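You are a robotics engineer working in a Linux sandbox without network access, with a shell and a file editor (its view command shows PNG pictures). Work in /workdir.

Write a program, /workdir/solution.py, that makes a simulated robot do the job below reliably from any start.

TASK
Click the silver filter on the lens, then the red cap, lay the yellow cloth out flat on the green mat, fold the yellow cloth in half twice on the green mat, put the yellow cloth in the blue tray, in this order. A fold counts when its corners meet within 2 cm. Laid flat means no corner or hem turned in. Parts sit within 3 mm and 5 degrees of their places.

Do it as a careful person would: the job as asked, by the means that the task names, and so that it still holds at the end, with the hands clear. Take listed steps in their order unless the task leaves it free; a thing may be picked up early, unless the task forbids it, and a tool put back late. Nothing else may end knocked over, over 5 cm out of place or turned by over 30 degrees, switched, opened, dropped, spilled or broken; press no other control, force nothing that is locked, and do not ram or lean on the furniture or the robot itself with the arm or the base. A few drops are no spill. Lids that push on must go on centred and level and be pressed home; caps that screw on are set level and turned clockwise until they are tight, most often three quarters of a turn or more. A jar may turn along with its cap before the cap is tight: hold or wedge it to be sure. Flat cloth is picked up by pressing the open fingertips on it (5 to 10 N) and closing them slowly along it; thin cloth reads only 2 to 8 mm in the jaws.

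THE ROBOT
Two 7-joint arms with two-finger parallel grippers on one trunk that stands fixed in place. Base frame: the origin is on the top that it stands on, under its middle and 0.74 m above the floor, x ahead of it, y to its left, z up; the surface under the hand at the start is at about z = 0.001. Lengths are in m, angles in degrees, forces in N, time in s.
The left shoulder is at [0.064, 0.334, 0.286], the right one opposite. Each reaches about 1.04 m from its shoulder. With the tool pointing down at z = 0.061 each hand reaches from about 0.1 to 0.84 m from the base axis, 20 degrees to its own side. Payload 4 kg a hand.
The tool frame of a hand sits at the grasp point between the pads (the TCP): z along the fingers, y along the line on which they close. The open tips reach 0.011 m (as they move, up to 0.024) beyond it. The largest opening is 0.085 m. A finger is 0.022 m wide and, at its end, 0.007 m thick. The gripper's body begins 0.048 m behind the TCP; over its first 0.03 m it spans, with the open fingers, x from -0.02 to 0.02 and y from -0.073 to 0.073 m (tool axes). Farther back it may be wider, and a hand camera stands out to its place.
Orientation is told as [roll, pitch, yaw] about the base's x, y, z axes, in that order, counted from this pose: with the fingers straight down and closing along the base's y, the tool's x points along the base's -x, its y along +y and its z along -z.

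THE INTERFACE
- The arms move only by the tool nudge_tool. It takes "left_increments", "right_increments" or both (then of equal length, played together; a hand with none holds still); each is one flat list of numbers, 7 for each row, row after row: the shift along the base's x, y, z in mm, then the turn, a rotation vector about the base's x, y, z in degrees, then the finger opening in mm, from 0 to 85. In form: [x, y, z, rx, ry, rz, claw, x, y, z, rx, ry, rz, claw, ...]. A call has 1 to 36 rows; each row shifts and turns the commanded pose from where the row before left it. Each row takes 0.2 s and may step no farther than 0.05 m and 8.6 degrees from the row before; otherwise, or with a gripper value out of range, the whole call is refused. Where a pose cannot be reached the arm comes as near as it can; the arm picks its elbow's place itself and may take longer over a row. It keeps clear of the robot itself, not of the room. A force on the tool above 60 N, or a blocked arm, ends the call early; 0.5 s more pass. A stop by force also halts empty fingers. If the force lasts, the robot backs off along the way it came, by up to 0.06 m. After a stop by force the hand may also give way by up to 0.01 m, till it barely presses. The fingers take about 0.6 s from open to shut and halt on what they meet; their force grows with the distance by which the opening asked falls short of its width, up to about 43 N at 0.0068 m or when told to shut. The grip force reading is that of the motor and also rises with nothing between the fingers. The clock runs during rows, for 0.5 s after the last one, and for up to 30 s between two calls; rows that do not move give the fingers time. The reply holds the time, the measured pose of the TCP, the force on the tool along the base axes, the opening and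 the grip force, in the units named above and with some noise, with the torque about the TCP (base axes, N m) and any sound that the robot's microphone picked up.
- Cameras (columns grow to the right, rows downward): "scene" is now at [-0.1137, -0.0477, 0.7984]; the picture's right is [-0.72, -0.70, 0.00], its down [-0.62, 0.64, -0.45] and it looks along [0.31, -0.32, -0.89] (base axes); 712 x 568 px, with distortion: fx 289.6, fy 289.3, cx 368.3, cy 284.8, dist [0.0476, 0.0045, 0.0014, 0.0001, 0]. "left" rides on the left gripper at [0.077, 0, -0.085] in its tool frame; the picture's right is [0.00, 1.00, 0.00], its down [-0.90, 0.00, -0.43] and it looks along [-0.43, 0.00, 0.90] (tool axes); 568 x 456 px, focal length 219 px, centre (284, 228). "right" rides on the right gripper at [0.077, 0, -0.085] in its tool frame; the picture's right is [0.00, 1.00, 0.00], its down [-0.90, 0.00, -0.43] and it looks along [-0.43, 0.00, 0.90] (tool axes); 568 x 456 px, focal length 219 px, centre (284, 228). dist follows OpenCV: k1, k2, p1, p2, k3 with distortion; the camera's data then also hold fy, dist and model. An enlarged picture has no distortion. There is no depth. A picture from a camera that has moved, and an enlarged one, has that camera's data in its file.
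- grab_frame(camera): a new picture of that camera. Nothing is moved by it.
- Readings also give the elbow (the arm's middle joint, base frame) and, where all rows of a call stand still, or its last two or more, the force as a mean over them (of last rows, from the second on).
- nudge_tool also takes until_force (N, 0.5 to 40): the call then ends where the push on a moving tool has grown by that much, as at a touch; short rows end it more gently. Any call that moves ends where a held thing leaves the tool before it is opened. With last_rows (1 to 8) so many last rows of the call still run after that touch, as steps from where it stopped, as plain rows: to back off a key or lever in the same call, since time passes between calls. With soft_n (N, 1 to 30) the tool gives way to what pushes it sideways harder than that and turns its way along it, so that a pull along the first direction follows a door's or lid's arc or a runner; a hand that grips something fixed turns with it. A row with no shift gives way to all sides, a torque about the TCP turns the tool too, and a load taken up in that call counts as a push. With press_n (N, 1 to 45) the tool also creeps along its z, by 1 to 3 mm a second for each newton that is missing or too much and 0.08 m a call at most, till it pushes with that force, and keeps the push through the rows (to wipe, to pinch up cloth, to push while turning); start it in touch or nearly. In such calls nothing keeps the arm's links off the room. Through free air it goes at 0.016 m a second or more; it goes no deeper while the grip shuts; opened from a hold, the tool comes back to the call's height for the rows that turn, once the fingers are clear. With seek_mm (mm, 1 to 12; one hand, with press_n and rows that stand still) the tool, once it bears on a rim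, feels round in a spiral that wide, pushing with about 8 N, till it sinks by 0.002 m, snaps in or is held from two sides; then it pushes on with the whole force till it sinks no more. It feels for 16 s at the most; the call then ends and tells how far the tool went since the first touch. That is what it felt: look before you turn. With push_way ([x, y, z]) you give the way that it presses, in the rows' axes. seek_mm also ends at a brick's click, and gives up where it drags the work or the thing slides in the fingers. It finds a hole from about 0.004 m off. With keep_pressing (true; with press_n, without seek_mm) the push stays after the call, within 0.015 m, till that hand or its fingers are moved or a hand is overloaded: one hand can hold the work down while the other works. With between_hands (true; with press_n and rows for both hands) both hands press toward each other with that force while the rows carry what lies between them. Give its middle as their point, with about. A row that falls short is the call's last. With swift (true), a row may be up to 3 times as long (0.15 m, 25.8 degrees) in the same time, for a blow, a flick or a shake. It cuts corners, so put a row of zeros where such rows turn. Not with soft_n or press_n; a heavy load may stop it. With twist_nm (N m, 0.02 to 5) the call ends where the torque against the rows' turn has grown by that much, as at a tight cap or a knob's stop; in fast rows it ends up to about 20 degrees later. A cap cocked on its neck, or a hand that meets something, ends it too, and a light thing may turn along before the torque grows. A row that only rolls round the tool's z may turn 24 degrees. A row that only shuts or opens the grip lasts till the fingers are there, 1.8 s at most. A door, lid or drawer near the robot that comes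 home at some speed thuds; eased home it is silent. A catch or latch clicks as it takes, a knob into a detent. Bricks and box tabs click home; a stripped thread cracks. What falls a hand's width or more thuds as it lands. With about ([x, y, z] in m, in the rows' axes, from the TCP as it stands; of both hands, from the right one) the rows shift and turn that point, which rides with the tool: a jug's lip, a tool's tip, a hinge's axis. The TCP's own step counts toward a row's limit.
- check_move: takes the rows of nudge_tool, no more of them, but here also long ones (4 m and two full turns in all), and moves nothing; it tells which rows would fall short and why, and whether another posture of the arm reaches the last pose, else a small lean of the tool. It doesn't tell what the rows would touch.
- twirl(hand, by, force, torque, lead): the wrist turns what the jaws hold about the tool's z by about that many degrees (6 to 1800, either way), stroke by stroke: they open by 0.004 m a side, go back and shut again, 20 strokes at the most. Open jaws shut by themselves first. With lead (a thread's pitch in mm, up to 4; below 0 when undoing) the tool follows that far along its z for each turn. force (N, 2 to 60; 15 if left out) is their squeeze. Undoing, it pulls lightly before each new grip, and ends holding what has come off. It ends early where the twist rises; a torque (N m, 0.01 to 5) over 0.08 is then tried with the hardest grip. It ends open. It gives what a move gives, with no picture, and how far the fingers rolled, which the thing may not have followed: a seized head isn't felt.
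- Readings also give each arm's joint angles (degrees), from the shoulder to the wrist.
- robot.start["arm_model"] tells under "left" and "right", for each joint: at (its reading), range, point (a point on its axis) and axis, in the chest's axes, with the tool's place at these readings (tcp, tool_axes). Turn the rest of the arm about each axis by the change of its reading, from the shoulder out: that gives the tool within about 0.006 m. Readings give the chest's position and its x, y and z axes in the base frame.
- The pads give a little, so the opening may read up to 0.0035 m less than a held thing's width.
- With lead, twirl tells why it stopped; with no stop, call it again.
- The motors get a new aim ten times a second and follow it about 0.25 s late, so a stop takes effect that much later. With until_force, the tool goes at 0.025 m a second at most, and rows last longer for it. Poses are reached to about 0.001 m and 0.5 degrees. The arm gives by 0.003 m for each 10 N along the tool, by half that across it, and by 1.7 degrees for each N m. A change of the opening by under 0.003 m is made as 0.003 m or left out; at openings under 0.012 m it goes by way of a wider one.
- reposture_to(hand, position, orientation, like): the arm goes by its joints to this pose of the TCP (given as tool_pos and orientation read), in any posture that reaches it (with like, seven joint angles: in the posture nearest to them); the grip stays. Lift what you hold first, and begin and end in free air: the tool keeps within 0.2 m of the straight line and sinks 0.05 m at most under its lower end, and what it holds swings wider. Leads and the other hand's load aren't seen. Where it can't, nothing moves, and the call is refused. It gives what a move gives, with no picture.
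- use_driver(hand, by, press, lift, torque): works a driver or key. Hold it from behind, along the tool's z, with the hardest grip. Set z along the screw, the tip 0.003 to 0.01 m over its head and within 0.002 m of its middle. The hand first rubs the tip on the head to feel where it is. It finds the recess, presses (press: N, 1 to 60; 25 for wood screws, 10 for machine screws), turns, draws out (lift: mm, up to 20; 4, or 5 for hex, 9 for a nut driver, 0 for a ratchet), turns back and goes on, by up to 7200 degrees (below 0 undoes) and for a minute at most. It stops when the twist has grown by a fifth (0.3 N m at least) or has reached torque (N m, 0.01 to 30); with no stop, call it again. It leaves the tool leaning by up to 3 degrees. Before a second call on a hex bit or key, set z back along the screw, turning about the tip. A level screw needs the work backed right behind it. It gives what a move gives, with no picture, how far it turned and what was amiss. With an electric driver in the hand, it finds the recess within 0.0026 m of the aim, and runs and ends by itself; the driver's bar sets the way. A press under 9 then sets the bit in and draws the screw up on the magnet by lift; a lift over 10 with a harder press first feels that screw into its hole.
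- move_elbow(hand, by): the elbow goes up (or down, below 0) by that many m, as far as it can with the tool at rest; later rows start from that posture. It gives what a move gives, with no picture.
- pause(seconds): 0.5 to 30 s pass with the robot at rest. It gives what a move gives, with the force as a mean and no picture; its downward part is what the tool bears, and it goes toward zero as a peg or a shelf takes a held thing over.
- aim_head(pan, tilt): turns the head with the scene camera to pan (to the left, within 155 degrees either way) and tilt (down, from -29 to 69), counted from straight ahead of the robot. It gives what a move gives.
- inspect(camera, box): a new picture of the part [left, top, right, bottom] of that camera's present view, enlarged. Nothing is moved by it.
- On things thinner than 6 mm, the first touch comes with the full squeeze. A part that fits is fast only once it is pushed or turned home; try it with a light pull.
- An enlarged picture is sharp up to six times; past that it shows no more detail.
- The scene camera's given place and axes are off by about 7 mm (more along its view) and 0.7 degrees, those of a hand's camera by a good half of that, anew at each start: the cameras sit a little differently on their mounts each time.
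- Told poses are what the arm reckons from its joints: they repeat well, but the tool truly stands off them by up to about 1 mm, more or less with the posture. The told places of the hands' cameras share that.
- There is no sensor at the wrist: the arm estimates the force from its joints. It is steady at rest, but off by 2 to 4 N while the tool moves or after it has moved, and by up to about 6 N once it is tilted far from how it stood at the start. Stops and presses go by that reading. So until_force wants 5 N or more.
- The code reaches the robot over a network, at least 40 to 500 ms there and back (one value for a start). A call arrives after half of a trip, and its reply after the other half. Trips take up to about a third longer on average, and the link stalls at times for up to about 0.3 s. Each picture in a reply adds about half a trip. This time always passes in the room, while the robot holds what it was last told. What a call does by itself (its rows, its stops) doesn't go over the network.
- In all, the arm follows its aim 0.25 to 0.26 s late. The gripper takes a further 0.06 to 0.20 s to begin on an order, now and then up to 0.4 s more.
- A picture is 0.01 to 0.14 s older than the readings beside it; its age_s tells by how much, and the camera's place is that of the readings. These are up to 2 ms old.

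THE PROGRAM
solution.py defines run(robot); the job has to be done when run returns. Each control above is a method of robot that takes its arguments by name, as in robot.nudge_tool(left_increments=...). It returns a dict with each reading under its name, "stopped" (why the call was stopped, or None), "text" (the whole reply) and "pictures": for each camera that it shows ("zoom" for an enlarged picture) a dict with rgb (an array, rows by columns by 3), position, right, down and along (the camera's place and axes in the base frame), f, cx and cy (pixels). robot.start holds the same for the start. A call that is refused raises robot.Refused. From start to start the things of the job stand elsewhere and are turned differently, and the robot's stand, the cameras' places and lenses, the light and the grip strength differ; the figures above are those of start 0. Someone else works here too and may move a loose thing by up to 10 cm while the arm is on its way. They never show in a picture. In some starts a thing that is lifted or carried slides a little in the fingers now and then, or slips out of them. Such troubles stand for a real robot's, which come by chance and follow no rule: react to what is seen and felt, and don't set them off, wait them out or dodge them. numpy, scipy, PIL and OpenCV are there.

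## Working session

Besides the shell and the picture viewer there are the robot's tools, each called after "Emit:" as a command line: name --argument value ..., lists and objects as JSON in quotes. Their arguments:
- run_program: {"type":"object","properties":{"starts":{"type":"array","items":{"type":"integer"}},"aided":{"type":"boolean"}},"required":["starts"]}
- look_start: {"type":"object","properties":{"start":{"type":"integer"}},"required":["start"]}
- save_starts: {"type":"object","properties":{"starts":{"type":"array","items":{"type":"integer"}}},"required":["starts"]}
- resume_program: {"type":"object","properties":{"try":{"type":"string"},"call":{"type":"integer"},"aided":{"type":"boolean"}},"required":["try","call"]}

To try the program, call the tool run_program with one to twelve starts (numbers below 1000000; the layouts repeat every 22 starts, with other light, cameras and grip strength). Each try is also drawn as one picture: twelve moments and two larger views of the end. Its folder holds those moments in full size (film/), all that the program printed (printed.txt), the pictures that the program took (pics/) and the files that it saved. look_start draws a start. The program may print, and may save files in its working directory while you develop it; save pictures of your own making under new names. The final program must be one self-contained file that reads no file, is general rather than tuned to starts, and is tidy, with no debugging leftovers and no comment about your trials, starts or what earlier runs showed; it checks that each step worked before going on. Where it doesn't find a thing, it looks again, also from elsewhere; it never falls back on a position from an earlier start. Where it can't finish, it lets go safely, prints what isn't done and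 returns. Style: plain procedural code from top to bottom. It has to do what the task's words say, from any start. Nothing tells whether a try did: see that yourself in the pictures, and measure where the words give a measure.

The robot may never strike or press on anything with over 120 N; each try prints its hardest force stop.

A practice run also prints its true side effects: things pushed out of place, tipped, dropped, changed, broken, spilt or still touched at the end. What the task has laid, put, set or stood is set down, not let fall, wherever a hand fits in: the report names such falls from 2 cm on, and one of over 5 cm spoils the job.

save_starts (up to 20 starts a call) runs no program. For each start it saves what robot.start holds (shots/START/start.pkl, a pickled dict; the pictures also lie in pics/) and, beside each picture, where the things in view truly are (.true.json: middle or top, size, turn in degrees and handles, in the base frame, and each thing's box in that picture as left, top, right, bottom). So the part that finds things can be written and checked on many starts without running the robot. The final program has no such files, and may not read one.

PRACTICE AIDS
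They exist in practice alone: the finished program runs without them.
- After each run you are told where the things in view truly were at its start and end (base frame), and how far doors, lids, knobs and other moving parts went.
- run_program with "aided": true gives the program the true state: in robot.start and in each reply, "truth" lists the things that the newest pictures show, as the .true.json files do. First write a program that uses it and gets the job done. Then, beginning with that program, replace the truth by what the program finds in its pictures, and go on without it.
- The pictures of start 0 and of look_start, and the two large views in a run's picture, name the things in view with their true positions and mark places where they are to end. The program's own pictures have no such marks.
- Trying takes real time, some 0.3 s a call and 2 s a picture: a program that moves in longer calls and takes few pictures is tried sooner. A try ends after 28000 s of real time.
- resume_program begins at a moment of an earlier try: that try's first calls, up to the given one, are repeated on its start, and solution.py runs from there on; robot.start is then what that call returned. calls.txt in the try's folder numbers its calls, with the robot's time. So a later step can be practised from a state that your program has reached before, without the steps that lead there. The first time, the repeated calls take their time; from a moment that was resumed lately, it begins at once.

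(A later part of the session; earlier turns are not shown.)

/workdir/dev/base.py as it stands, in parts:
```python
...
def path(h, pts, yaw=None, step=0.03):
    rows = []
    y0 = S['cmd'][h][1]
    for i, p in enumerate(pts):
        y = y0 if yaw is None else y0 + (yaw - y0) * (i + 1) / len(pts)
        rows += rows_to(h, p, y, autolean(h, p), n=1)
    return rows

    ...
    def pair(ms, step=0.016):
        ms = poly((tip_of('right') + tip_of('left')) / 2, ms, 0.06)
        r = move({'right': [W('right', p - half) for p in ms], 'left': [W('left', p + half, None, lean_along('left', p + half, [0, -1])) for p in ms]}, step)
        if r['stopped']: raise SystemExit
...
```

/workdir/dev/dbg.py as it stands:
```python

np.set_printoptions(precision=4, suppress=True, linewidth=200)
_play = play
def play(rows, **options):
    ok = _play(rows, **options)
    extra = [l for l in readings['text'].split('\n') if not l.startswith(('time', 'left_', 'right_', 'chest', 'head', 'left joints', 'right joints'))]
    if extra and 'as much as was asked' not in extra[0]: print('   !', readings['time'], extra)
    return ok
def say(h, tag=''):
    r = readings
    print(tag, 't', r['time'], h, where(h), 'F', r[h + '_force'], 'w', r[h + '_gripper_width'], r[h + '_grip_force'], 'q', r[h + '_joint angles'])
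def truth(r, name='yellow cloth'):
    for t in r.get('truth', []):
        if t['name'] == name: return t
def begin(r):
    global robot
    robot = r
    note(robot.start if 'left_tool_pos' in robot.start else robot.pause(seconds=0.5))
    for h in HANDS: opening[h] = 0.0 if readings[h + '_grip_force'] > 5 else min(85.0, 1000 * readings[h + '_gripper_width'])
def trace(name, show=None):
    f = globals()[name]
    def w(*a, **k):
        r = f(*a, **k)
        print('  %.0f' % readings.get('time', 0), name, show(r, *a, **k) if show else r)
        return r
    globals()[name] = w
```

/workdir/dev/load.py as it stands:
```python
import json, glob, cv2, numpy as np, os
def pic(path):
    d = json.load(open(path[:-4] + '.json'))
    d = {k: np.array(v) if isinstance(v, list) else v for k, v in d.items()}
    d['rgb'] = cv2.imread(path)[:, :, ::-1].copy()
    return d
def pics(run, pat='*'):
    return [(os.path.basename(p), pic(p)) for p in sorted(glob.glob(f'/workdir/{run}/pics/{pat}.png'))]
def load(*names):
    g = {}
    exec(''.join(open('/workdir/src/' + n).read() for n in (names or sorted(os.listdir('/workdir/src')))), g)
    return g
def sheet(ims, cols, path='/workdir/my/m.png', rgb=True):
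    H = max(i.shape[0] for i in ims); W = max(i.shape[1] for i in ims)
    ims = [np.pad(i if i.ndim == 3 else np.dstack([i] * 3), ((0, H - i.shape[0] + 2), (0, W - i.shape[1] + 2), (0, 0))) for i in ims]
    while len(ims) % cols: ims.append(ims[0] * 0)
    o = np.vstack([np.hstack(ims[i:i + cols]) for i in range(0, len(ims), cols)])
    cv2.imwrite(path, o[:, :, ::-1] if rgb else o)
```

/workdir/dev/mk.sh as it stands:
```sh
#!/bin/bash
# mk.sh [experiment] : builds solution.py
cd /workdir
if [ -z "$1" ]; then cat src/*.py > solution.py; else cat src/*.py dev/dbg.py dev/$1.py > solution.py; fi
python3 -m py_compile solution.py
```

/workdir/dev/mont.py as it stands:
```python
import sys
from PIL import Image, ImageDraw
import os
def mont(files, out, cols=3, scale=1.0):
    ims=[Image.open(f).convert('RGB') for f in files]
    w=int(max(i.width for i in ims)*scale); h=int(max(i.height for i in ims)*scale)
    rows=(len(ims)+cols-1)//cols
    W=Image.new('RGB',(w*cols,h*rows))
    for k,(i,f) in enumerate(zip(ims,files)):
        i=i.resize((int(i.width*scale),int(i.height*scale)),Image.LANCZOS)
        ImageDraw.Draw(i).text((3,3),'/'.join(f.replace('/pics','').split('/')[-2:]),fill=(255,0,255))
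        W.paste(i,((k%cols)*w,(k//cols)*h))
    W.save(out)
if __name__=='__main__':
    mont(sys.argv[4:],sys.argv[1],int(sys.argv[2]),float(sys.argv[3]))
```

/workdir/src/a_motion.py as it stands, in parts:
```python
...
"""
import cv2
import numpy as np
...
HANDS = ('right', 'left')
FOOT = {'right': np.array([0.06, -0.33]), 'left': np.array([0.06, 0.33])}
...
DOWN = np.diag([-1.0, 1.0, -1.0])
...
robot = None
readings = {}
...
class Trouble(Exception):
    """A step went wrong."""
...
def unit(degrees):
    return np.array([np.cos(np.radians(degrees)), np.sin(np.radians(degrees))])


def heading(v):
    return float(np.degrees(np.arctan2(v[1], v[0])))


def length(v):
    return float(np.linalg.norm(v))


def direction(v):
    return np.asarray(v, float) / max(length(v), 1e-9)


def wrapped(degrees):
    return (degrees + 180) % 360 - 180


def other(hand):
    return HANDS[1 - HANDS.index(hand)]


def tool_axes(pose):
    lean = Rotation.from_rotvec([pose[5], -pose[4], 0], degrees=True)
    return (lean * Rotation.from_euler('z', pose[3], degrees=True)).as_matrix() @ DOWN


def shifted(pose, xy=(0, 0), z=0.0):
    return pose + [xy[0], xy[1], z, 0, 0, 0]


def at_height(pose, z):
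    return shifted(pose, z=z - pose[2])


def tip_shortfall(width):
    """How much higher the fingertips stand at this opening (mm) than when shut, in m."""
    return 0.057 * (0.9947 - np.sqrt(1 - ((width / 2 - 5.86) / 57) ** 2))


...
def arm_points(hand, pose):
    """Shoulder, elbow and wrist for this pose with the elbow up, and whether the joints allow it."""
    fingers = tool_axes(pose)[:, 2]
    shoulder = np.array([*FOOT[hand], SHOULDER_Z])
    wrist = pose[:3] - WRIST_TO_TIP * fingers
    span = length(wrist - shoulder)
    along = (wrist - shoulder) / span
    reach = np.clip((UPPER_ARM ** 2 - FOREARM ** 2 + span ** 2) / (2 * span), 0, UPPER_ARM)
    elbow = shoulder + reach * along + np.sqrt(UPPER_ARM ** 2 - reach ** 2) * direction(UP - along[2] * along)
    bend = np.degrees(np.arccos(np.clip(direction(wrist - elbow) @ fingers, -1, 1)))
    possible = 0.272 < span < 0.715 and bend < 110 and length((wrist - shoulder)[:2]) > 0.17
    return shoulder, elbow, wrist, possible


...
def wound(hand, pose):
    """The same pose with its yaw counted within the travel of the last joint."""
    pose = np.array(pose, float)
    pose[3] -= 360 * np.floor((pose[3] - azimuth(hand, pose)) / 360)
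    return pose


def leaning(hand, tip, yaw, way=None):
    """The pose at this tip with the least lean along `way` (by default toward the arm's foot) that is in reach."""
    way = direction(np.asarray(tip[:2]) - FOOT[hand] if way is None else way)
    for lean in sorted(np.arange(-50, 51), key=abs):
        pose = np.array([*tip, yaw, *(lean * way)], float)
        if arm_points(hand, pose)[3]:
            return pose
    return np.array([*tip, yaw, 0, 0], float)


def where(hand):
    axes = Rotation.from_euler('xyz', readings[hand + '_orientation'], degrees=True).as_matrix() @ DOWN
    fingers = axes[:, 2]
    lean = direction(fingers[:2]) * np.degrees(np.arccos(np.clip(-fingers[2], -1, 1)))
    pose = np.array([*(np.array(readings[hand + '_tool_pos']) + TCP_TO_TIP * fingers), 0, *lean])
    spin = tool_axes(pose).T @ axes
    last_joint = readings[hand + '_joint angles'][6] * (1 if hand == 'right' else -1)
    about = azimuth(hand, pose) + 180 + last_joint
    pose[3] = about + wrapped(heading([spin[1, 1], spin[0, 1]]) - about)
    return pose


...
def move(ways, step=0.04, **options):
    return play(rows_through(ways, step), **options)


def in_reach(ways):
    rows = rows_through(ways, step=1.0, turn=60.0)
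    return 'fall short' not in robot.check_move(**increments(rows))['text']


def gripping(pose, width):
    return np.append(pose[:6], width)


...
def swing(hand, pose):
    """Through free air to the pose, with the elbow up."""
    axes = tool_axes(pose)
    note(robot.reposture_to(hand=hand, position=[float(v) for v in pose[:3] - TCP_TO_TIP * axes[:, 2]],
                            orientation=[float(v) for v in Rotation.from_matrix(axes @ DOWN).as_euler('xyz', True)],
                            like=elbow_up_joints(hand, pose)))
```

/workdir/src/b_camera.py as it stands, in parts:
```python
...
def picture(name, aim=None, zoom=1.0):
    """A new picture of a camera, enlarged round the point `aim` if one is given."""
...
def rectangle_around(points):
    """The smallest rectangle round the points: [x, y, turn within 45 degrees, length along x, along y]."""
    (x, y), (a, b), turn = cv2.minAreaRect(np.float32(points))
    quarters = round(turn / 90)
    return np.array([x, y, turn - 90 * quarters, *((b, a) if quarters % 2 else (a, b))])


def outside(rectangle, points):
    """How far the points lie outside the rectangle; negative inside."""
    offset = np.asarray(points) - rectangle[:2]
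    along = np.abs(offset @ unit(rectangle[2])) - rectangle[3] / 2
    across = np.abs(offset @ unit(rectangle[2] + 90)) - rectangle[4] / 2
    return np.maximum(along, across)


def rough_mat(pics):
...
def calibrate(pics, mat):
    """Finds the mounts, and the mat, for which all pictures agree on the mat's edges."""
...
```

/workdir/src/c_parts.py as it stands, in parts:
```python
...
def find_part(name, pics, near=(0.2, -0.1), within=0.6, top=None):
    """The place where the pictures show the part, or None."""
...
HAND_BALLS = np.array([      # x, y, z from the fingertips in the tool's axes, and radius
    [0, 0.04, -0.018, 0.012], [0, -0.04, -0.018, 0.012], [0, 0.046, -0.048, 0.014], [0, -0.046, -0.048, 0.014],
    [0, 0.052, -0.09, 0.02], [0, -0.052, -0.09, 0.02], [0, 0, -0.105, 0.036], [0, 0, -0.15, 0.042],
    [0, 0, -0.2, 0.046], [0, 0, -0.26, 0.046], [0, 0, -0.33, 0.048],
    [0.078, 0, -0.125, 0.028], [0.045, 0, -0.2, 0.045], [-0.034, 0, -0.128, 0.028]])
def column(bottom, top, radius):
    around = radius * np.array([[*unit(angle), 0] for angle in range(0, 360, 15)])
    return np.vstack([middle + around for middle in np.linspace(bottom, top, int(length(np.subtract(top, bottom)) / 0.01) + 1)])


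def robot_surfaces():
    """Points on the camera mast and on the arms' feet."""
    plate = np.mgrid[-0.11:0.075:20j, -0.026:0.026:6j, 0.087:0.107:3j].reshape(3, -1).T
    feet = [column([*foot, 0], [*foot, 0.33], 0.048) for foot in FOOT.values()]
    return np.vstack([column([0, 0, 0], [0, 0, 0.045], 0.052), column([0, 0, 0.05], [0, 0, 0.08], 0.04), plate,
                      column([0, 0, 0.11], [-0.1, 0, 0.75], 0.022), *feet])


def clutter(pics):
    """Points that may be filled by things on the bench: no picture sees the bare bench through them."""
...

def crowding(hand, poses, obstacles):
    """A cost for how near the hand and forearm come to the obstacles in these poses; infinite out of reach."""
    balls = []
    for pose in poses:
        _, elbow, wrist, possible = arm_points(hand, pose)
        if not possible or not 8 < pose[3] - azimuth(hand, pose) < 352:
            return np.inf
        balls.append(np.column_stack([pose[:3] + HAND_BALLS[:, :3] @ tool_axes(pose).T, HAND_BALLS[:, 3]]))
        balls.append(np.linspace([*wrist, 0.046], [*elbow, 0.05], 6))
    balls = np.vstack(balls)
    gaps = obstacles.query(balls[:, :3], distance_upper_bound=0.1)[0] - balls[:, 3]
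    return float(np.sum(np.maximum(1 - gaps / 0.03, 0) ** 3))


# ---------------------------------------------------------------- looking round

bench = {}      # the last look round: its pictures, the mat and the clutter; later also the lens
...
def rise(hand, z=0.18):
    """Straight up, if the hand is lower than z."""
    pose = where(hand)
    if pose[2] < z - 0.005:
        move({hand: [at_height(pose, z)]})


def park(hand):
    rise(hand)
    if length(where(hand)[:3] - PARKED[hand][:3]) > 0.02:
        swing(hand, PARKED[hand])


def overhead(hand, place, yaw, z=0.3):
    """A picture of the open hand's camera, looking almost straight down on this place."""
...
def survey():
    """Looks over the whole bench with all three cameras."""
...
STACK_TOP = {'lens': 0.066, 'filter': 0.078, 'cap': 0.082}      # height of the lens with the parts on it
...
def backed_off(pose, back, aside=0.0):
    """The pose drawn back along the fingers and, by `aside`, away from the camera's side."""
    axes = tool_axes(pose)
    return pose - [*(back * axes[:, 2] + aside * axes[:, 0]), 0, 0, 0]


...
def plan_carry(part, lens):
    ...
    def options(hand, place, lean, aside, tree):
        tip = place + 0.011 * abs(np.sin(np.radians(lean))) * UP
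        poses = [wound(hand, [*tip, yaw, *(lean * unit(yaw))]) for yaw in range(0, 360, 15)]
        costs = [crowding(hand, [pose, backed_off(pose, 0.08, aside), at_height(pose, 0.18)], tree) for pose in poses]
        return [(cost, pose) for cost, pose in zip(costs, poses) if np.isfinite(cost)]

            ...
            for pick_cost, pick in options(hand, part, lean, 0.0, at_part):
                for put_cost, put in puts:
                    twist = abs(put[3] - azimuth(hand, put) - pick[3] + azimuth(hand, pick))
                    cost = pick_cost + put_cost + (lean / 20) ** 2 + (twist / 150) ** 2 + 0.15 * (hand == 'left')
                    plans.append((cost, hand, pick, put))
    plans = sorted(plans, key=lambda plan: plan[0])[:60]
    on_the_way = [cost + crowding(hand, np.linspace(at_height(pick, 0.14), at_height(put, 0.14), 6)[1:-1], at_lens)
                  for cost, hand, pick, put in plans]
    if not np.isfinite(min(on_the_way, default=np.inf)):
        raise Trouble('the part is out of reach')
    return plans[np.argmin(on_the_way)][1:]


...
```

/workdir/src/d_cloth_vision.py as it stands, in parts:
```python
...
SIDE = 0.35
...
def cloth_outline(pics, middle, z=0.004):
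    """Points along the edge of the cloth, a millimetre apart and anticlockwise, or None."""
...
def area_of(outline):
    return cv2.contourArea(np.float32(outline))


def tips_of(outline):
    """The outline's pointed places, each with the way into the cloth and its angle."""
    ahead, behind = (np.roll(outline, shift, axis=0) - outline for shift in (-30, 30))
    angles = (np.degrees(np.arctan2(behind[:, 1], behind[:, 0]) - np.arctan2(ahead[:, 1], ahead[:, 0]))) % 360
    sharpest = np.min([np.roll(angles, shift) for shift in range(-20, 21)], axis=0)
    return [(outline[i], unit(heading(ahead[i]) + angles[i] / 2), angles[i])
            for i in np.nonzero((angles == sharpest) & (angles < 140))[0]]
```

```bash
cd /workdir && python3 - <<'EOF'
p='src/a_motion.py'
s=open(p).read()
s=s.replace('''    lean = Rotation.from_rotvec([pose[5], -pose[4], 0], degrees=True)
    return (lean * Rotation.from_euler('z', pose[3], degrees=True)).as_matrix() @ DOWN
''','''    lean, spin = (cv2.Rodrigues(np.radians(turn))[0] for turn in ([pose[5], -pose[4], 0.0], [0.0, 0.0, pose[3]]))
    return lean @ spin @ DOWN
''')
s=s.replace('''    """Shoulder, elbow and wrist for this pose with the elbow up, and whether the joints allow it."""''','''    """Shoulder, elbow and wrist for this pose with the elbow up, and by how much it overtaxes the joints."""''')
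s=s.replace('''    possible = 0.272 < span < 0.715 and bend < 110 and length((wrist - shoulder)[:2]) > 0.17
    return shoulder, elbow, wrist, possible
''','''    spin = pose[3] - heading(along)
    excess = np.maximum([(0.262 - span) / 0.004, (span - 0.71) / 0.002, (bend - 108) / 2,
                         (0.17 - length((wrist - shoulder)[:2])) / 0.005, (abs(spin - 180) - 170) / 1.5], 0)
    return shoulder, elbow, wrist, excess
''')
a=s.index('def leaning'); b=s.index('def where')
s=s[:a]+s[b:]
a=s.index('def in_reach'); b=s.index('def gripping')
s=s[:a]+s[b:]
open(p,'w').write(s)

p='src/c_parts.py'
s=open(p).read()
a=s.index('def crowding'); b=s.index('# ---------------------------------------------------------------- looking round')
s=s[:a]+'''def strains(poses, obstacles):
    """For the hands' poses: numbers that grow as joints near their limits, and arms near obstacles or each other."""
    balls, found = [], []
    for hand, pose in poses.items():
        shoulder, elbow, wrist, excess = arm_points(hand, pose)
        outer = np.vstack([np.column_stack([pose[:3] + HAND_BALLS[:, :3] @ tool_axes(pose).T, HAND_BALLS[:, 3]]),
                           np.linspace([*wrist, 0.046], [*elbow, 0.05], 6)])
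        gaps = obstacles.query(outer[:, :3], distance_upper_bound=0.1)[0] - outer[:, 3]
        found += [excess, np.maximum(1 - gaps / 0.03, 0) ** 1.5]
        balls.append(np.vstack([outer, np.linspace([*elbow, 0.05], [*shoulder, 0.05], 7)[1:]]))
    if len(balls) == 2:
        a, b = balls
        gaps = np.linalg.norm(a[:, None, :3] - b[:, :3], axis=2) - a[:, 3:] - b[:, 3]
        found.append(np.maximum(1 - gaps.min(axis=1) / 0.045, 0) ** 1.5)
    return np.concatenate(found)


def crowding(hand, poses, obstacles):
    return sum(np.sum(strains({hand: pose}, obstacles) ** 2) for pose in poses)


def eased(wanted, before, obstacles):
    """The wanted poses, leant and turned no more than the joints and the room ask, and close to the poses before."""
    def with_change(change):
        return {hand: wanted[hand] + [0, 0, 0, *part] for hand, part in zip(wanted, change.reshape(-1, 3))}

    start = np.concatenate([[0, *(before[hand] - wanted[hand])[4:]] for hand in wanted])

    def errors(change):
        return np.concatenate([change / 25, (change - start) / 40, strains(with_change(change), obstacles)])
    return with_change(least_squares(errors, start, x_scale=10, xtol=0.01, ftol=0.01, max_nfev=20).x)


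'''+s[b:]
s=s.replace("return [(cost, pose) for cost, pose in zip(costs, poses) if np.isfinite(cost)]","return [(cost, pose) for cost, pose in zip(costs, poses) if cost < 4]")
s=s.replace("if not np.isfinite(min(on_the_way, default=np.inf)):","if min(on_the_way, default=np.inf) > 8:")
open(p,'w').write(s)
EOF
cat >> src/d_cloth_vision.py <<'EOF'


def corner_of(outline, outward):
    return outline[np.argmax(outline @ outward)]


def quadrangle(outline):
    """The four corners of a cloth that lies square: near right, far right, far left, near left."""
    turn = rectangle_around(outline)[2]
    return np.array([corner_of(outline, unit(turn + angle)) for angle in (225, 315, 45, 135)])


def see_cloth():
    """The cloth's outline, from two pictures of the right hand."""
    park('left')
    middle = bench['mat'][:2]
    for shift in (0.0, 0.1):
        pics = [overhead('right', (0.3, bench['lane'] + y + shift), 90) for y in (0.15, -0.08)]
        outline = cloth_outline(pics, middle)
        if outline is not None:
            return outline
    raise Trouble('the cloth is not in view')


def lies_flat(outline):
    corners = quadrangle(outline)
    sides = np.linalg.norm(corners - np.roll(corners, 1, axis=0), axis=1)
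    diagonals = np.linalg.norm(corners[:2] - corners[2:], axis=1)
    return (area_of(outline) > 0.93 * SIDE ** 2 and sides.min() > SIDE - 0.018 and diagonals.min() > 0.47
            and outside(bench['mat'], outline).max() < 0)
EOF
cat > src/e_cloth.py <<'EOF'


# ---------------------------------------------------------------- holding the cloth

PINCH = 34      # the opening with which a pinch begins


def surroundings():
    """What the hands must not meet while they work on the mat."""
    points = bench['clutter']
    stack = [column([*bench['lens'], 0], [*bench['lens'], STACK_TOP['cap']], 0.025)] if 'lens' in bench else []
    return cKDTree(np.vstack([robot_surfaces(), points[outside(bench['mat'], points[:, :2]) > 0.02], *stack]))


def plan_pinches(spots, slack, later=(), tilt=0.0):
    """Poses for pinching at each hand's spot, which is a place and the way into the cloth.

    The jaws close along that way, give or take `slack` degrees. `later` lists where the fingertips go next and
    how far the hands turn by then."""
    obstacles = surroundings()
    options = {}
    for hand, (place, inward) in spots.items():
        found = []
        for off in np.arange(-slack, slack + 1, 10):
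            for yaw in (heading(inward) + off + 90, heading(inward) + off - 90):
                poses = [wound(hand, [*place, 0.002, yaw, *(lean * unit(yaw) + tilt * inward)]) for lean in range(-36, 37, 2)]
                costs = [crowding(hand, [pose, at_height(pose, 0.1)], obstacles) + (length(pose[4:]) / 20) ** 2 for pose in poses]
                pose = poses[np.argmin(costs)]
                cost = min(costs) + (off / 30) ** 2
                for tips, turn in later:
                    wanted = {hand: np.array([*tips[hand], pose[3] + turn, 0, 0])}
                    there = eased(wanted, wanted, obstacles)[hand]
                    cost += crowding(hand, [there], obstacles) + (length(there - wanted[hand]) / 30) ** 2
                found.append((cost, pose))
        options[hand] = sorted(found, key=lambda option: option[0])[:6]
    choices = [dict(zip(spots, choice)) for choice in product(*options.values())]
    plans = [{hand: pose for hand, (_, pose) in choice.items()} for choice in choices]
    costs = [sum(cost for cost, _ in choice.values()) + np.sum(strains(plan, obstacles) ** 2) for choice, plan in zip(choices, plans)]
    return min(costs), plans[np.argmin(costs)]


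def jaw_rows(widths, inward):
    """Rows that take the jaws through these openings with the fingertips level and the inner finger still."""
    rows = [[0, 0, 0, 0, 0, 0, widths[0]]] * 4
    for before, after in zip(widths, widths[1:]):
        rows.append([*(inward * (before - after) / 2), 1000 * (tip_shortfall(before) - tip_shortfall(after)), 0, 0, 0, after])
    return rows + [[0, 0, 0, 0, 0, 0, widths[-1]]]


def jaw_steps(width):
    return [*np.linspace(width, 12, int(np.ceil((width - 12) / 7)) + 1), 0]


def holds_cloth(hand):
    return readings[hand + '_gripper_width'] > 0.0009 and readings[hand + '_grip_force'] > 2.2


def hover(poses, corners):
    """Brings the hands over their poses, and corrects these by where each hand sees its corner now."""
    for hand in HANDS:
        if hand not in poses or hand == 'left':
            park(hand)
    corrected = {}
    for hand, pose in poses.items():
        rise(hand)
        swing(hand, backed_off(pose, 0.17))
        move({hand: [gripping(backed_off(pose, 0.12), 85)]})
        corner, outward = corners[hand]
        outline = cloth_outline([picture(hand, [*corner, 0], 1.5)], corner)
        near = np.empty((0, 2)) if outline is None else outline[np.linalg.norm(outline - corner, axis=1) < 0.035]
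        if len(near) == 0 or length(corner_of(near, outward) - corner) > 0.015:
            raise Trouble('the cloth has been moved')
        corrected[hand] = shifted(pose, corner_of(near, outward) - corner)
    return corrected


def pinch(poses, inwards, width=PINCH, force=9):
    """Presses the open fingertips on the cloth and closes them along it; a hand that misses tries again, harder."""
    for attempt in range(3):
        hands = [hand for hand in poses if attempt == 0 or not holds_cloth(hand)]
        if attempt and hands:
            let_go({hand: inwards[hand] for hand in hands}, width, 0.02)
        if hands:
            low = {hand: gripping(shifted(poses[hand], z=0.003 - tip_shortfall(width)), width) for hand in hands}
            move({hand: [pose + [0, 0, z, 0, 0, 0, 0] for z in (0.03, 0.012, 0.006, 0)] for hand, pose in low.items()})
            play({hand: jaw_rows(jaw_steps(width), inwards[hand]) for hand in hands},
                 press_n=force + 2 * attempt, push_way=[0, 0, -1])
    if not all(holds_cloth(hand) for hand in poses):
        raise Trouble('the fingers did not catch the cloth')


def let_go(inwards, width=PINCH, lift=0.08):
    """Opens the jaws while they press lightly, which smooths out what they had gathered."""
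    play({hand: jaw_rows(jaw_steps(width)[::-1], inward) for hand, inward in inwards.items()},
         press_n=4, push_way=[0, 0, -1])
    move({hand: [shifted(where(hand), z=lift)] for hand in inwards})


def carry(goals, step=0.016, **options):
    """Takes the held cloth through the goals: for each hand, its fingertips' place and its yaw."""
    obstacles = surroundings()
    poses = {hand: where(hand) for hand in goals[0]}
    last, ways = dict(poses), {hand: [] for hand in poses}
    for goal in goals:
        goal = {hand: np.array([*goal[hand], 0, 0], float) for hand in goal}
        count = int(max(length((goal[hand] - last[hand])[:3]) for hand in goal) / 0.06) + 1
        for part in np.arange(1, count + 1) / count:
            wanted = {hand: (last[hand] + part * (goal[hand] - last[hand])) * [1, 1, 1, 1, 0, 0] for hand in goal}
            poses = eased(wanted, poses, obstacles)
            for hand in ways:
                ways[hand].append(poses[hand])
        last = goal
    ran = move(ways, step, **options)
    if not (ran or options) or not all(holds_cloth(hand) for hand in ways):
        raise Trouble('the cloth has slipped from the fingers')
    return ran


def abreast(middle, z, half, yaws):
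    """A goal for both hands, the left one `half` from the middle and the right one opposite."""
    return {hand: [*(middle + sign * half), z, yaws[hand]] for hand, sign in zip(HANDS, (-1, 1))}


def held_line():
    """The middle between the hands, the way from there to the left one, and their yaws."""
    right, left = (where(hand) for hand in HANDS)
    return (right[:2] + left[:2]) / 2, (left[:2] - right[:2]) / 2, {'right': right[3], 'left': left[3]}


# ---------------------------------------------------------------- laying the cloth flat

def choose_workplace():
    """Where the cloth is to lie: its far hem, and its middle along y, straight ahead of what stands on the mat."""
    mat = bench['mat']
    lane = min((0.0, FOOT['right'][1], FOOT['left'][1]), key=lambda y: abs(y - mat[1]))
    room = (mat[4] - SIDE) / 2 - 0.03
    if 'lens' in bench:
        away = np.sign(mat[1] - bench['lens'][1])
        lane = away * max(away * lane, away * bench['lens'][1] + SIDE / 2 + 0.08)
    bench['lane'] = np.clip(lane, mat[1] - room, mat[1] + room)
    bench['far'] = mat[0] + mat[3] / 2 - 0.02


def corner_pairs(outline):
    """Pairs of tips for the right and the left hand, those first that look most like the ends of one hem."""
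    spread = area_of(outline) > 0.55 * SIDE ** 2
    pairs = []
    for right, left in permutations(tips_of(outline), 2):
        across = left[0] - right[0]
        turn = wrapped(90 - heading(across))
        if length(across) > 0.16 and abs(turn) < 100:
            trailing = (direction(across) @ [[0, 1], [-1, 0]]) @ (outline.mean(axis=0) - right[0]) > 0.06
            cost = (((length(across) - 0.343) / 0.03) ** 2 + (turn / 70) ** 2 - 4 * (spread and trailing)
                    + sum((max(tip[2] - 90, 0) / 15) ** 2 for tip in (right, left)))
            square = all(abs(wrapped(heading(tip[1]) + turn - way)) < 25 for tip, way in ((right, 135), (left, 225)))
            pairs.append((cost, {'right': right, 'left': left}, turn, spread and trailing and square))
    return [pair[1:] for pair in sorted(pairs, key=lambda pair: pair[0])]


def spread_out(tips, turn, last):
    """Lifts the cloth by two tips till it hangs free and lays it down again.

    Laid toward the robot it trails its other two corners at the far side; the last time it is laid away from it."""
    lane, far = bench['lane'], bench['far']
    depth = 0.042 if last else 0.034
    inwards = {hand: tips[hand][1] * last for hand in tips}
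    width = SIDE - 2 * np.sqrt(0.5) * (depth + last * PINCH / 2000)
    track = [(0.3, 0.3), (far - 0.341, 0.34), (far - 0.326, 0.31), (far - 0.036, 0.015)] if last else \
            [(0.3, 0.2), (far - 0.02, 0.37), (far - 0.03, 0.33), (far - 0.3, 0.02)]
    later = [({hand: [x, lane + sign * width / 2, z] for hand, sign in zip(HANDS, (-1, 1))}, turn) for x, z in track[1::2]]
    spots = {hand: (tip + depth * inward, inward) for hand, (tip, inward, _) in tips.items()}
    cost, poses = plan_pinches(spots, 10 if last else 40, later)
    if cost > 25:
        raise Trouble('the corners are out of reach')
    pinch(hover(poses, {hand: (tip, -inward) for hand, (tip, inward, _) in tips.items()}), inwards)

    middle, half, yaws = held_line()
    carry([abreast(middle, 0.08, half, yaws)])
    if length(half) < width / 2 - 0.001:
        carry([abreast(middle, 0.08, direction(half) * width / 2, yaws)], 0.003, until_force=7)
    half = np.array([0, length(held_line()[1])])
    yaws = {hand: yaw + turn for hand, yaw in yaws.items()}
    carry([abreast(np.array([x, lane]), z, half, yaws) for x, z in track])
    let_go({hand: unit(heading(tips[hand][1]) + turn) * last for hand in tips})
EOF
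sed -i 's/^import cv2$/from itertools import permutations, product\n\nimport cv2/' src/a_motion.py
cat >> dev/dbg.py <<'EOF'
def tc(tag=''):
    t = truth(robot.grab_frame(camera='scene'))
    if t: print('  TRUE', tag, t['own_corners'], t['lies_open'], t['top_z'])
def rp(p): return [round(float(v), 3) for v in p[:3]] + [round(float(v)) for v in p[3:]]
def hs(): return [(rp(where(h)), readings[h + '_gripper_width'], readings[h + '_grip_force']) for h in HANDS]
def quick_survey():
    pics = [dict(robot.start['pictures'][n], name=n) for n in ('scene', 'left', 'right')]
    park('left'); pics += [overhead('right', (0.3, -0.25), 90)]
    bench.update(mat=calibrate(pics, rough_mat(pics)), clutter=clutter(pics), pics=pics)
    bench['lens'] = find_part('lens', pics)
    if bench['lens'] is None: del bench['lens']
EOF
cat > dev/q3.py <<'EOF'
def run(r):
    begin(r)
    trace('plan_pinches', lambda r, *a, **k: (round(r[0], 1), [rp(p) for p in r[1].values()]))
    trace('pinch', lambda r, *a, **k: hs())
    trace('carry', lambda r, *a, **k: (r, hs()))
    survey(); bench['lens'] = find_part('lens', bench['pics']); choose_workplace(); print(bench['lane'], bench['far'])
    for k in range(4):
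        O = see_cloth(); tc(); print('area %.2f' % (area_of(O) / SIDE ** 2), lies_flat(O))
        if lies_flat(O): break
        tips, turn, last = corner_pairs(O)[0]; print('pair', [(t[0].round(3).tolist(), round(heading(t[1])), round(t[2])) for t in tips.values()], round(turn), last)
        try: spread_out(tips, turn, last)
        except Trouble as e:
            print('TROUBLE', e); break
EOF
dev/mk.sh q3
```

```text
(no output)
```

Emit:
run_program --starts '[0,18]' --aided true

```text
start 0: the program ran to its end; ended at 123 s after 39 calls; force stops 0; side effects: lens cloth is still touched; picture: runs/041_start0/film.png
truly, at the start (base frame, m): zoom lens middle [0.356, -0.072, 0.033], turned 12.0 degrees; silver filter middle [0.258, -0.094, 0.011], turned -125.0 degrees; red cap middle [0.036, -0.14, 0.008], turned 4.0 degrees; yellow cloth middle [0.236, -0.431, 0.012], its own corners [[0.076, -0.447, 0.014], [0.157, -0.63, 0.003], [0.346, -0.377, 0.003], [0.374, -0.277, 0.01]], 43% lying open; green mat top [0.228, -0.43, 0.002], turned 90.0 degrees; lens tray top [0.14, -0.83, 0.004], turned -93.0 degrees; dust blower middle [0.568, -0.37, 0.063], turned 90.0 degrees; white stock carton middle [0.558, -0.6, 0.038], turned -84.0 degrees; dusting brush middle [0.548, -0.481, 0.004], turned -65.0 degrees; white stock carton middle [0.57, -0.678, 0.038], turned -93.0 degrees; white stock carton middle [0.563, -0.24, 0.03], turned -86.0 degrees; white stock carton middle [0.558, -0.756, 0.038], turned -88.0 degrees
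truly, at the end (base frame, m): zoom lens middle [0.356, -0.072, 0.033], turned 12.0 degrees; silver filter middle [0.258, -0.094, 0.011], turned -125.0 degrees; red cap middle [0.036, -0.14, 0.008], turned 4.0 degrees; yellow cloth middle [0.237, -0.431, 0.011], its own corners [[0.088, -0.446, 0.006], [0.157, -0.63, 0.003], [0.346, -0.377, 0.003], [0.361, -0.289, 0.003]], 42% lying open; green mat top [0.228, -0.43, 0.002], turned 90.0 degrees; lens tray top [0.14, -0.83, 0.004], turned -93.0 degrees; white stock carton middle [0.563, -0.24, 0.03], turned -86.0 degrees; dust blower middle [0.568, -0.37, 0.063], turned 90.0 degrees; dusting brush middle [0.548, -0.481, 0.004], turned -65.0 degrees; white stock carton middle [0.558, -0.6, 0.038], turned -84.0 degrees; blue tray middle [0.14, -0.83, 0.014], turned -93.0 degrees; blue patch plug middle [0.138, 0.095, 0.008], turned -25.0 degrees
-0.36589336789911486 0.4693216750694296
  TRUE  [[0.076, -0.447, 0.014], [0.157, -0.63, 0.003], [0.346, -0.377, 0.003], [0.374, -0.277, 0.01]] 0.43 0.03
area 0.44 False
pair [([0.07, -0.448], -11, 89), ([0.376, -0.279], -161, 87)] 61 False
  74 plan_pinches (np.float64(1.9), [[0.104, -0.454, 0.002, 89, 0, 24], [0.344, -0.29, 0.002, 109, 0, 0]])
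TROUBLE the fingers did not catch the cloth

start 18: the program ran to its end; ended at 126 s after 35 calls; force stops 0; side effects: lens cloth is still touched; picture: runs/041_start18/film.png
truly, at the start (base frame, m): zoom lens middle [0.27, 0.001, 0.033], turned -32.0 degrees; silver filter middle [0.131, 0.046, 0.011], turned -63.0 degrees; red cap middle [0.123, -0.033, 0.007], turned 92.0 degrees; yellow cloth middle [0.273, -0.311, 0.012], its own corners [[0.165, -0.428, 0.015], [0.347, -0.512, 0.003], [0.32, -0.197, 0.003], [0.274, -0.104, 0.01]], 43% lying open; green mat top [0.228, -0.33, 0.002], turned 90.0 degrees; lens tray top [0.137, -0.74, 0.004], turned -87.0 degrees; white stock carton middle [0.558, -0.5, 0.038], turned -84.0 degrees; white stock carton middle [0.57, -0.578, 0.038], turned -93.0 degrees; white stock carton middle [0.563, -0.14, 0.03], turned -86.0 degrees; white stock carton middle [0.558, -0.656, 0.038], turned -88.0 degrees; dusting brush middle [0.548, -0.381, 0.004], turned -65.0 degrees; dust blower middle [0.568, -0.27, 0.063], turned 90.0 degrees; white stock carton middle [0.57, -0.734, 0.038], turned -99.0 degrees
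truly, at the end (base frame, m): zoom lens middle [0.27, 0.001, 0.033], turned -32.0 degrees; silver filter middle [0.131, 0.046, 0.011], turned -63.0 degrees; red cap middle [0.123, -0.033, 0.007], turned 92.0 degrees; yellow cloth middle [0.308, -0.328, 0.02], its own corners [[0.21, -0.491, 0.05], [0.455, -0.489, 0.003], [0.324, -0.214, 0.003], [0.195, -0.174, 0.042]], 61% lying open; green mat top [0.228, -0.33, 0.002], turned 90.0 degrees; blue tray middle [0.137, -0.74, 0.014], turned -87.0 degrees; white stock carton middle [0.558, -0.5, 0.038], turned -84.0 degrees; dusting brush middle [0.548, -0.381, 0.004], turned -65.0 degrees; white stock carton middle [0.563, -0.14, 0.03], turned -86.0 degrees; white stock carton middle [0.57, -0.578, 0.038], turned -93.0 degrees; dust blower middle [0.568, -0.27, 0.063], turned 90.0 degrees; yellow patch plug middle [0.068, 0.175, 0.008], turned -25.0 degrees; blue patch plug middle [0.138, 0.195, 0.008], turned -25.0 degrees; white stock carton middle [0.558, -0.656, 0.038], turned -88.0 degrees; green patch plug middle [0.103, 0.22, 0.008], turned -25.0 degrees; red patch plug middle [-0.002, 0.185, 0.008], turned -25.0 degrees
-0.33 0.4677789039636766
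  TRUE  [[0.165, -0.428, 0.015], [0.347, -0.512, 0.003], [0.32, -0.197, 0.003], [0.274, -0.104, 0.01]] 0.43 0.03
area 0.44 False
pair [([0.161, -0.428], 28, 95), ([0.275, -0.105], -120, 82)] 19 False
  78 plan_pinches (np.float64(1.3), [[0.191, -0.412, 0.002, 118, -9, 18], [0.258, -0.134, 0.002, -30, 0, 0]])
  106 pinch [([0.188, -0.407, 0.006, 118, -9, 18], 0.0035, 3.0), ([0.263, -0.136, 0.004, -30, 0, -1], 0.0041, 3.6)]
  108 carry (True, [([0.188, -0.407, 0.079, 118, -10, 12], 0.0019, 23.9), ([0.262, -0.134, 0.076, -30, 0, 0], 0.0027, 23.9)])
  110 carry (False, [([0.185, -0.412, 0.08, 118, -11, 11], 0.0019, 23.8), ([0.263, -0.132, 0.079, -30, 0, 0], 0.0027, 23.7)])
   ! 126.1 ['right hand out of reach, approached as far as the arm can: row 20 (row 20: joint 4 at its end (1 is at the shoulder); short by 0.016 m and 0.0 degrees)']
TROUBLE the cloth has slipped from the fingers
```

```bash
cd /workdir && tail -22 runs/041_start0/calls.txt | cut -c1-260; echo; tail -4 runs/041_start18/calls.txt | cut -c1-400; ls runs/041_start0; python3 dev/mont.py my/m.png 3 0.7 $(ls runs/041_start0/pics/*zoom.png) $(ls runs/041_start0/film/* | tail -1) $(ls runs/041_start18/film/* | tail -3)
```

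```text
18 59.1 s reposture_to
19 70.3 s reposture_to
20 70.5 s grab_frame
21 74.3 s reposture_to
22 74.5 s grab_frame
23 75.5 s grab_frame
24 82.1 s reposture_to
25 83.2 s nudge_tool
26 83.4 s inspect
27 88.5 s reposture_to
28 89.6 s nudge_tool
29 89.8 s inspect
30 92.8 s nudge_tool
31 100.9 s nudge_tool
32 103.8 s nudge_tool
33 104.7 s nudge_tool
34 106.2 s nudge_tool
35 109.5 s nudge_tool
36 112.4 s nudge_tool
37 113.3 s nudge_tool
38 114.8 s nudge_tool
39 122.7 s nudge_tool

32 107.9 s nudge_tool
33 109.8 s nudge_tool
34 118.1 s nudge_tool
35 126.1 s nudge_tool
calls.txt
film
film.png
pics
printed.txt
solution.py
```

View /workdir/my/m.png

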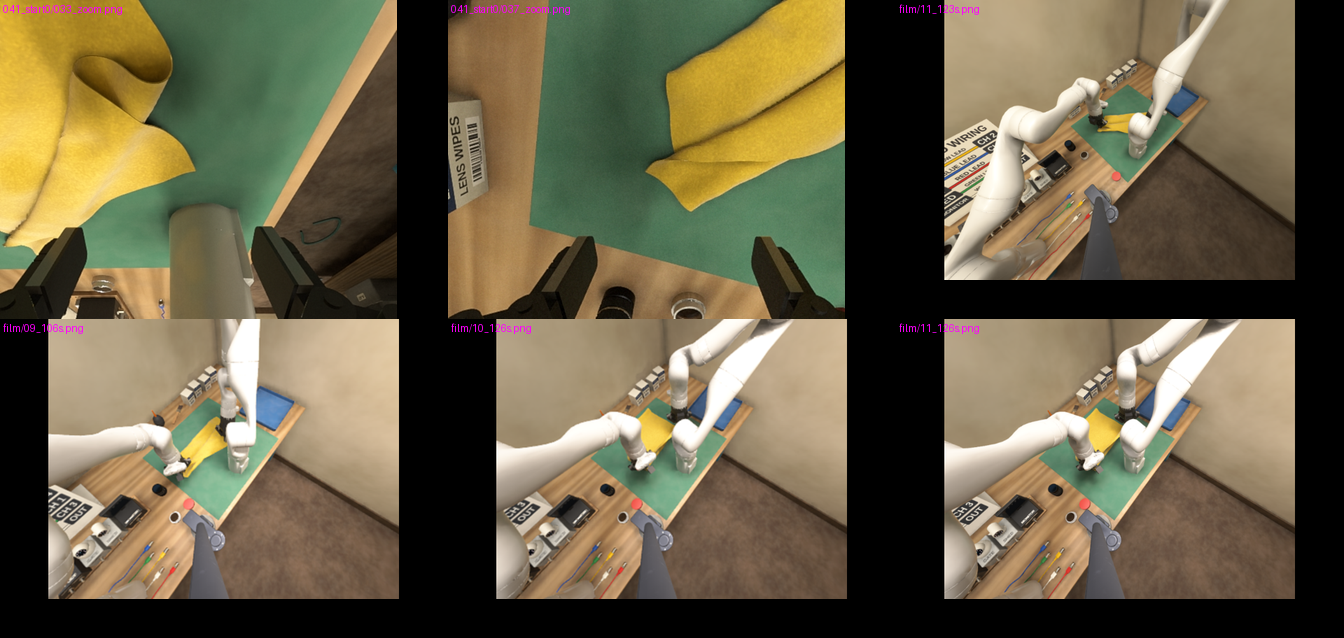

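```bash
cd /workdir && python3 - <<'EOF'
import pickle,sys
sys.path.insert(0,'dev')
from load import *
g=load(); globals().update(g)
np.set_printoptions(precision=3, suppress=True, linewidth=200)
S=pickle.load(open('shots/0/start.pkl','rb'))
print([ (j['range']) for j in S['arm_model']['right']['joints']] if 'joints' in S['arm_model']['right'] else S['arm_model']['right'])
obs=cKDTree(robot_surfaces())
poses={'right':np.array([0.44,-0.48,0.33,137,0,0.]),'left':np.array([0.44,-0.18,0.33,-11,0,0.])}
for t in np.linspace(0,1,8):
    w={h:np.array([0.44-0.27*t,y,0.33-0.31*t,yaw,0,0.]) for h,y,yaw in (('right',-0.48,137),('left',-0.18,-11))}
    poses=eased(w,poses,obs); a=arm_points('right',poses['right'])
    print(poses['right'],poses['left'],length(a[2]-a[0]),np.sum(strains(poses,obs)**2))
EOF
```

```text
{'at': [19.29, 12.48, 50.78, 90.77, -9.76, 81.26, -147.64], 'range': [[-175.0, 175.0], [-126.0, 126.0], [-175.0, 175.0], [2.0, 145.0], [-175.0, 175.0], [-117.0, 117.0], [-175.0, 175.0]], 'point': [[0.06, -0.33, -0.1283], [0.0618, -0.3351, 0.0], [0.1068, -0.3261, 0.2054], [0.1529, -0.3056, 0.4098], [0.3304, -0.4103, 0.3775], [0.419, -0.4662, 0.3616], [0.4194, -0.4662, 0.1942]], 'axis': [[0.0, 0.0, 1.0], [-0.3304, 0.9439, 0.0], [-0.204, -0.0714, -0.9764], [0.5051, 0.8467, -0.1675], [-0.8358, 0.5282, 0.1497], [0.5343, 0.8453, 0.0001], [-0.0019, 0.0011, 1.0]], 'slides': [False, False, False, False, False, False, False], 'tcp': [0.4197, -0.4663, 0.0521], 'tool_axes': [[-1.0, -0.0011, -0.0019], [-0.0011, 1.0, -0.0011], [0.0019, -0.0011, -1.0]]}
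[  0.44  -0.48   0.33 137.     0.     0.  ] [  0.44   -0.18    0.33  -11.      3.48   -4.671] 0.5565824287560649 2.453915416837052e-05
[  0.401  -0.48    0.286 137.      0.      0.   ] [  0.401  -0.18    0.286 -11.      0.978  -1.312] 0.5004385015939032 0.0
[  0.363  -0.48    0.241 137.      0.      0.   ] [  0.363  -0.18    0.241 -11.      0.275  -0.369] 0.4449621859650273 0.0
[  0.324  -0.48    0.197 137.      0.      0.   ] [  0.324  -0.18    0.197 -11.      0.077  -0.104] 0.39043816307281426 0.0
[  0.286  -0.48    0.153 137.      0.      0.   ] [  0.286  -0.18    0.153 -11.      0.022  -0.029] 0.33732852030660687 0.0
[  0.247  -0.48    0.109 137.      0.      0.   ] [  0.247  -0.18    0.109 -11.      0.006  -0.008] 0.2864211256602589 0.0
[  0.209  -0.48    0.064 137.     -0.007   0.007] [  0.209  -0.18    0.064 -11.      0.006  -0.008] 0.23917907134787036 32.54967403409949
[  0.17   -0.48    0.02  137.     -0.016   0.019] [  0.17   -0.18    0.02  -11.      0.006  -0.008] 0.1981845359297712 254.52584090616654
```

```bash
cd /workdir && python3 - <<'EOF'
p='src/c_parts.py'
s=open(p).read()
s=s.replace('''    def errors(change):
        return np.concatenate([change / 25, (change - start) / 40, strains(with_change(change), obstacles)])
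    return with_change(least_squares(errors, start, x_scale=10, xtol=0.01, ftol=0.01, max_nfev=20).x)
''','''    def errors(step):
        return np.concatenate([(start + step) / 25, step / 40, strains(with_change(start + step), obstacles)])
    return with_change(start + least_squares(errors, 0 * start, x_scale=10, xtol=1e-3, ftol=1e-3, max_nfev=30).x)
''')
open(p,'w').write(s)
EOF
cat > dev/q3.py <<'EOF'
def run(r):
    begin(r)
    trace('plan_pinches', lambda r, *a, **k: (round(r[0], 1), [rp(p) for p in r[1].values()]))
    trace('holds_cloth', lambda r, h: (r, h, rp(where(h)), readings[h + '_gripper_width'], readings[h + '_grip_force']))
    quick_survey(); choose_workplace(); print(bench['lane'], bench['far'])
    O = see_cloth()
    tips, turn, last = corner_pairs(O)[0]; print('pair', [(t[0].round(3).tolist(), round(heading(t[1])), round(t[2])) for t in tips.values()], round(turn), last)
    try: spread_out(tips, turn, last)
    except Trouble as e:
        print('TROUBLE', e)
    for h in HANDS: picture(h)
EOF
dev/mk.sh q3
```

```text
(no output)
```

Emit:
run_program --starts '[0]' --aided true

```text
start 0: the program ran to its end; ended at 67 s after 26 calls; force stops 0; side effects: lens cloth is still touched; picture: runs/042_start0/film.png
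truly, at the start (base frame, m): zoom lens middle [0.356, -0.072, 0.033], turned 12.0 degrees; silver filter middle [0.258, -0.094, 0.011], turned -125.0 degrees; red cap middle [0.036, -0.14, 0.008], turned 4.0 degrees; yellow cloth middle [0.236, -0.431, 0.012], its own corners [[0.076, -0.447, 0.014], [0.157, -0.63, 0.003], [0.346, -0.377, 0.003], [0.374, -0.277, 0.01]], 43% lying open; green mat top [0.228, -0.43, 0.002], turned 90.0 degrees; lens tray top [0.14, -0.83, 0.004], turned -93.0 degrees; dust blower middle [0.568, -0.37, 0.063], turned 90.0 degrees; white stock carton middle [0.558, -0.6, 0.038], turned -84.0 degrees; dusting brush middle [0.548, -0.481, 0.004], turned -65.0 degrees; white stock carton middle [0.57, -0.678, 0.038], turned -93.0 degrees; white stock carton middle [0.563, -0.24, 0.03], turned -86.0 degrees; white stock carton middle [0.558, -0.756, 0.038], turned -88.0 degrees
truly, at the end (base frame, m): zoom lens middle [0.356, -0.072, 0.033], turned 12.0 degrees; silver filter middle [0.258, -0.094, 0.011], turned -125.0 degrees; red cap middle [0.036, -0.14, 0.008], turned 4.0 degrees; yellow cloth middle [0.238, -0.429, 0.014], its own corners [[0.08, -0.434, 0.004], [0.157, -0.63, 0.003], [0.346, -0.377, 0.003], [0.35, -0.287, 0.025]], 42% lying open; green mat top [0.228, -0.43, 0.002], turned 90.0 degrees; lens tray top [0.14, -0.83, 0.004], turned -93.0 degrees; white stock carton middle [0.563, -0.24, 0.03], turned -86.0 degrees; dust blower middle [0.568, -0.37, 0.063], turned 90.0 degrees; dusting brush middle [0.548, -0.481, 0.004], turned -65.0 degrees; blue tray middle [0.14, -0.83, 0.014], turned -93.0 degrees; white stock carton middle [0.558, -0.6, 0.038], turned -84.0 degrees; blue patch plug middle [0.138, 0.095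, 0.008], turned -25.0 degrees
-0.36726294709414886 0.46740082094387747
pair [([0.073, -0.449], -10, 91), ([0.376, -0.28], -163, 88)] 61 False
  14 plan_pinches (np.float64(1.9), [[0.106, -0.455, 0.002, 90, 0, 24], [0.343, -0.29, 0.002, 107, 0, 0]])
  39 holds_cloth (False, 'right', [0.109, -0.444, 0.008, 90, 0, 24], 0.0007, 0.6)
  39 holds_cloth (True, 'left', [0.345, -0.285, 0.004, 107, 0, 0], 0.0031, 10.5)
  52 holds_cloth (False, 'right', [0.109, -0.444, 0.007, 90, 0, 24], 0.0007, 2.7)
  52 holds_cloth (True, 'left', [0.345, -0.285, 0.004, 107, 0, 0], 0.0031, 10.7)
  65 holds_cloth (True, 'right', [0.109, -0.444, 0.006, 90, 0, 24], 0.0031, 8.4)
  65 holds_cloth (True, 'left', [0.345, -0.285, 0.004, 107, 0, 0], 0.0031, 11.0)
   ! 66.5 ['stopped in row 3 (right hand): the held thing left the tool; the commanded pose is now the measured one']
TROUBLE the cloth has slipped from the fingers
```

```bash
cd /workdir && python3 - <<'EOF'
p='src/e_cloth.py'
s=open(p).read()
s=s.replace('''    depth = 0.042 if last else 0.034
''','''    depth, jaws = (0.042, PINCH) if last else (0.045, 46)
''')
s=s.replace("tips.items()}), inwards)","tips.items()}), inwards, jaws)")
s=s.replace("    if length(half) < width / 2 - 0.001:","    if length(half) < width / 2 - 0.001 and STRETCH:")
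open(p,'w').write(s)
p='src/a_motion.py'
s=open(p).read()
s=s.replace("(0.262 - span)","(0.254 - span)")
open(p,'w').write(s)
EOF
cat > dev/q3.py <<'EOF'
STRETCH = True
def run(r):
    begin(r)
    trace('plan_pinches', lambda r, *a, **k: (round(r[0], 1), [rp(p) for p in r[1].values()]))
    _h = holds_cloth
    def hc(h):
        ok = _h(h)
        if not ok: print('  miss', h, rp(where(h)), readings[h + '_gripper_width'], readings[h + '_grip_force'])
        return ok
    globals()['holds_cloth'] = hc
    trace('carry', lambda r, *a, **k: (r, round(2 * length(held_line()[1]), 3), [(readings[h + '_gripper_width'], readings[h + '_force'][1]) for h in HANDS]))
    quick_survey(); choose_workplace()
    for k in range(4):
        O = see_cloth(); tc(); print('area %.2f' % (area_of(O) / SIDE ** 2), lies_flat(O))
        if lies_flat(O): break
        P = corner_pairs(O)
        if k == 0: P = [max([p for p in P if abs(length(p[0]['left'][0] - p[0]['right'][0]) - 0.343) < 0.012], key=lambda p: -(np.array([[0, 1], [-1, 0]]).T @ direction(p[0]['left'][0] - p[0]['right'][0])) @ (p[0]['right'][0] - O.mean(0)))]
        tips, turn, last = P[0]; print('pair', [(t[0].round(3).tolist(), round(heading(t[1])), round(t[2])) for t in tips.values()], round(turn), last)
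        try: spread_out(tips, turn, last)
        except Trouble as e:
            print('TROUBLE', e); break
EOF
dev/mk.sh q3
```

```text
(no output)
```

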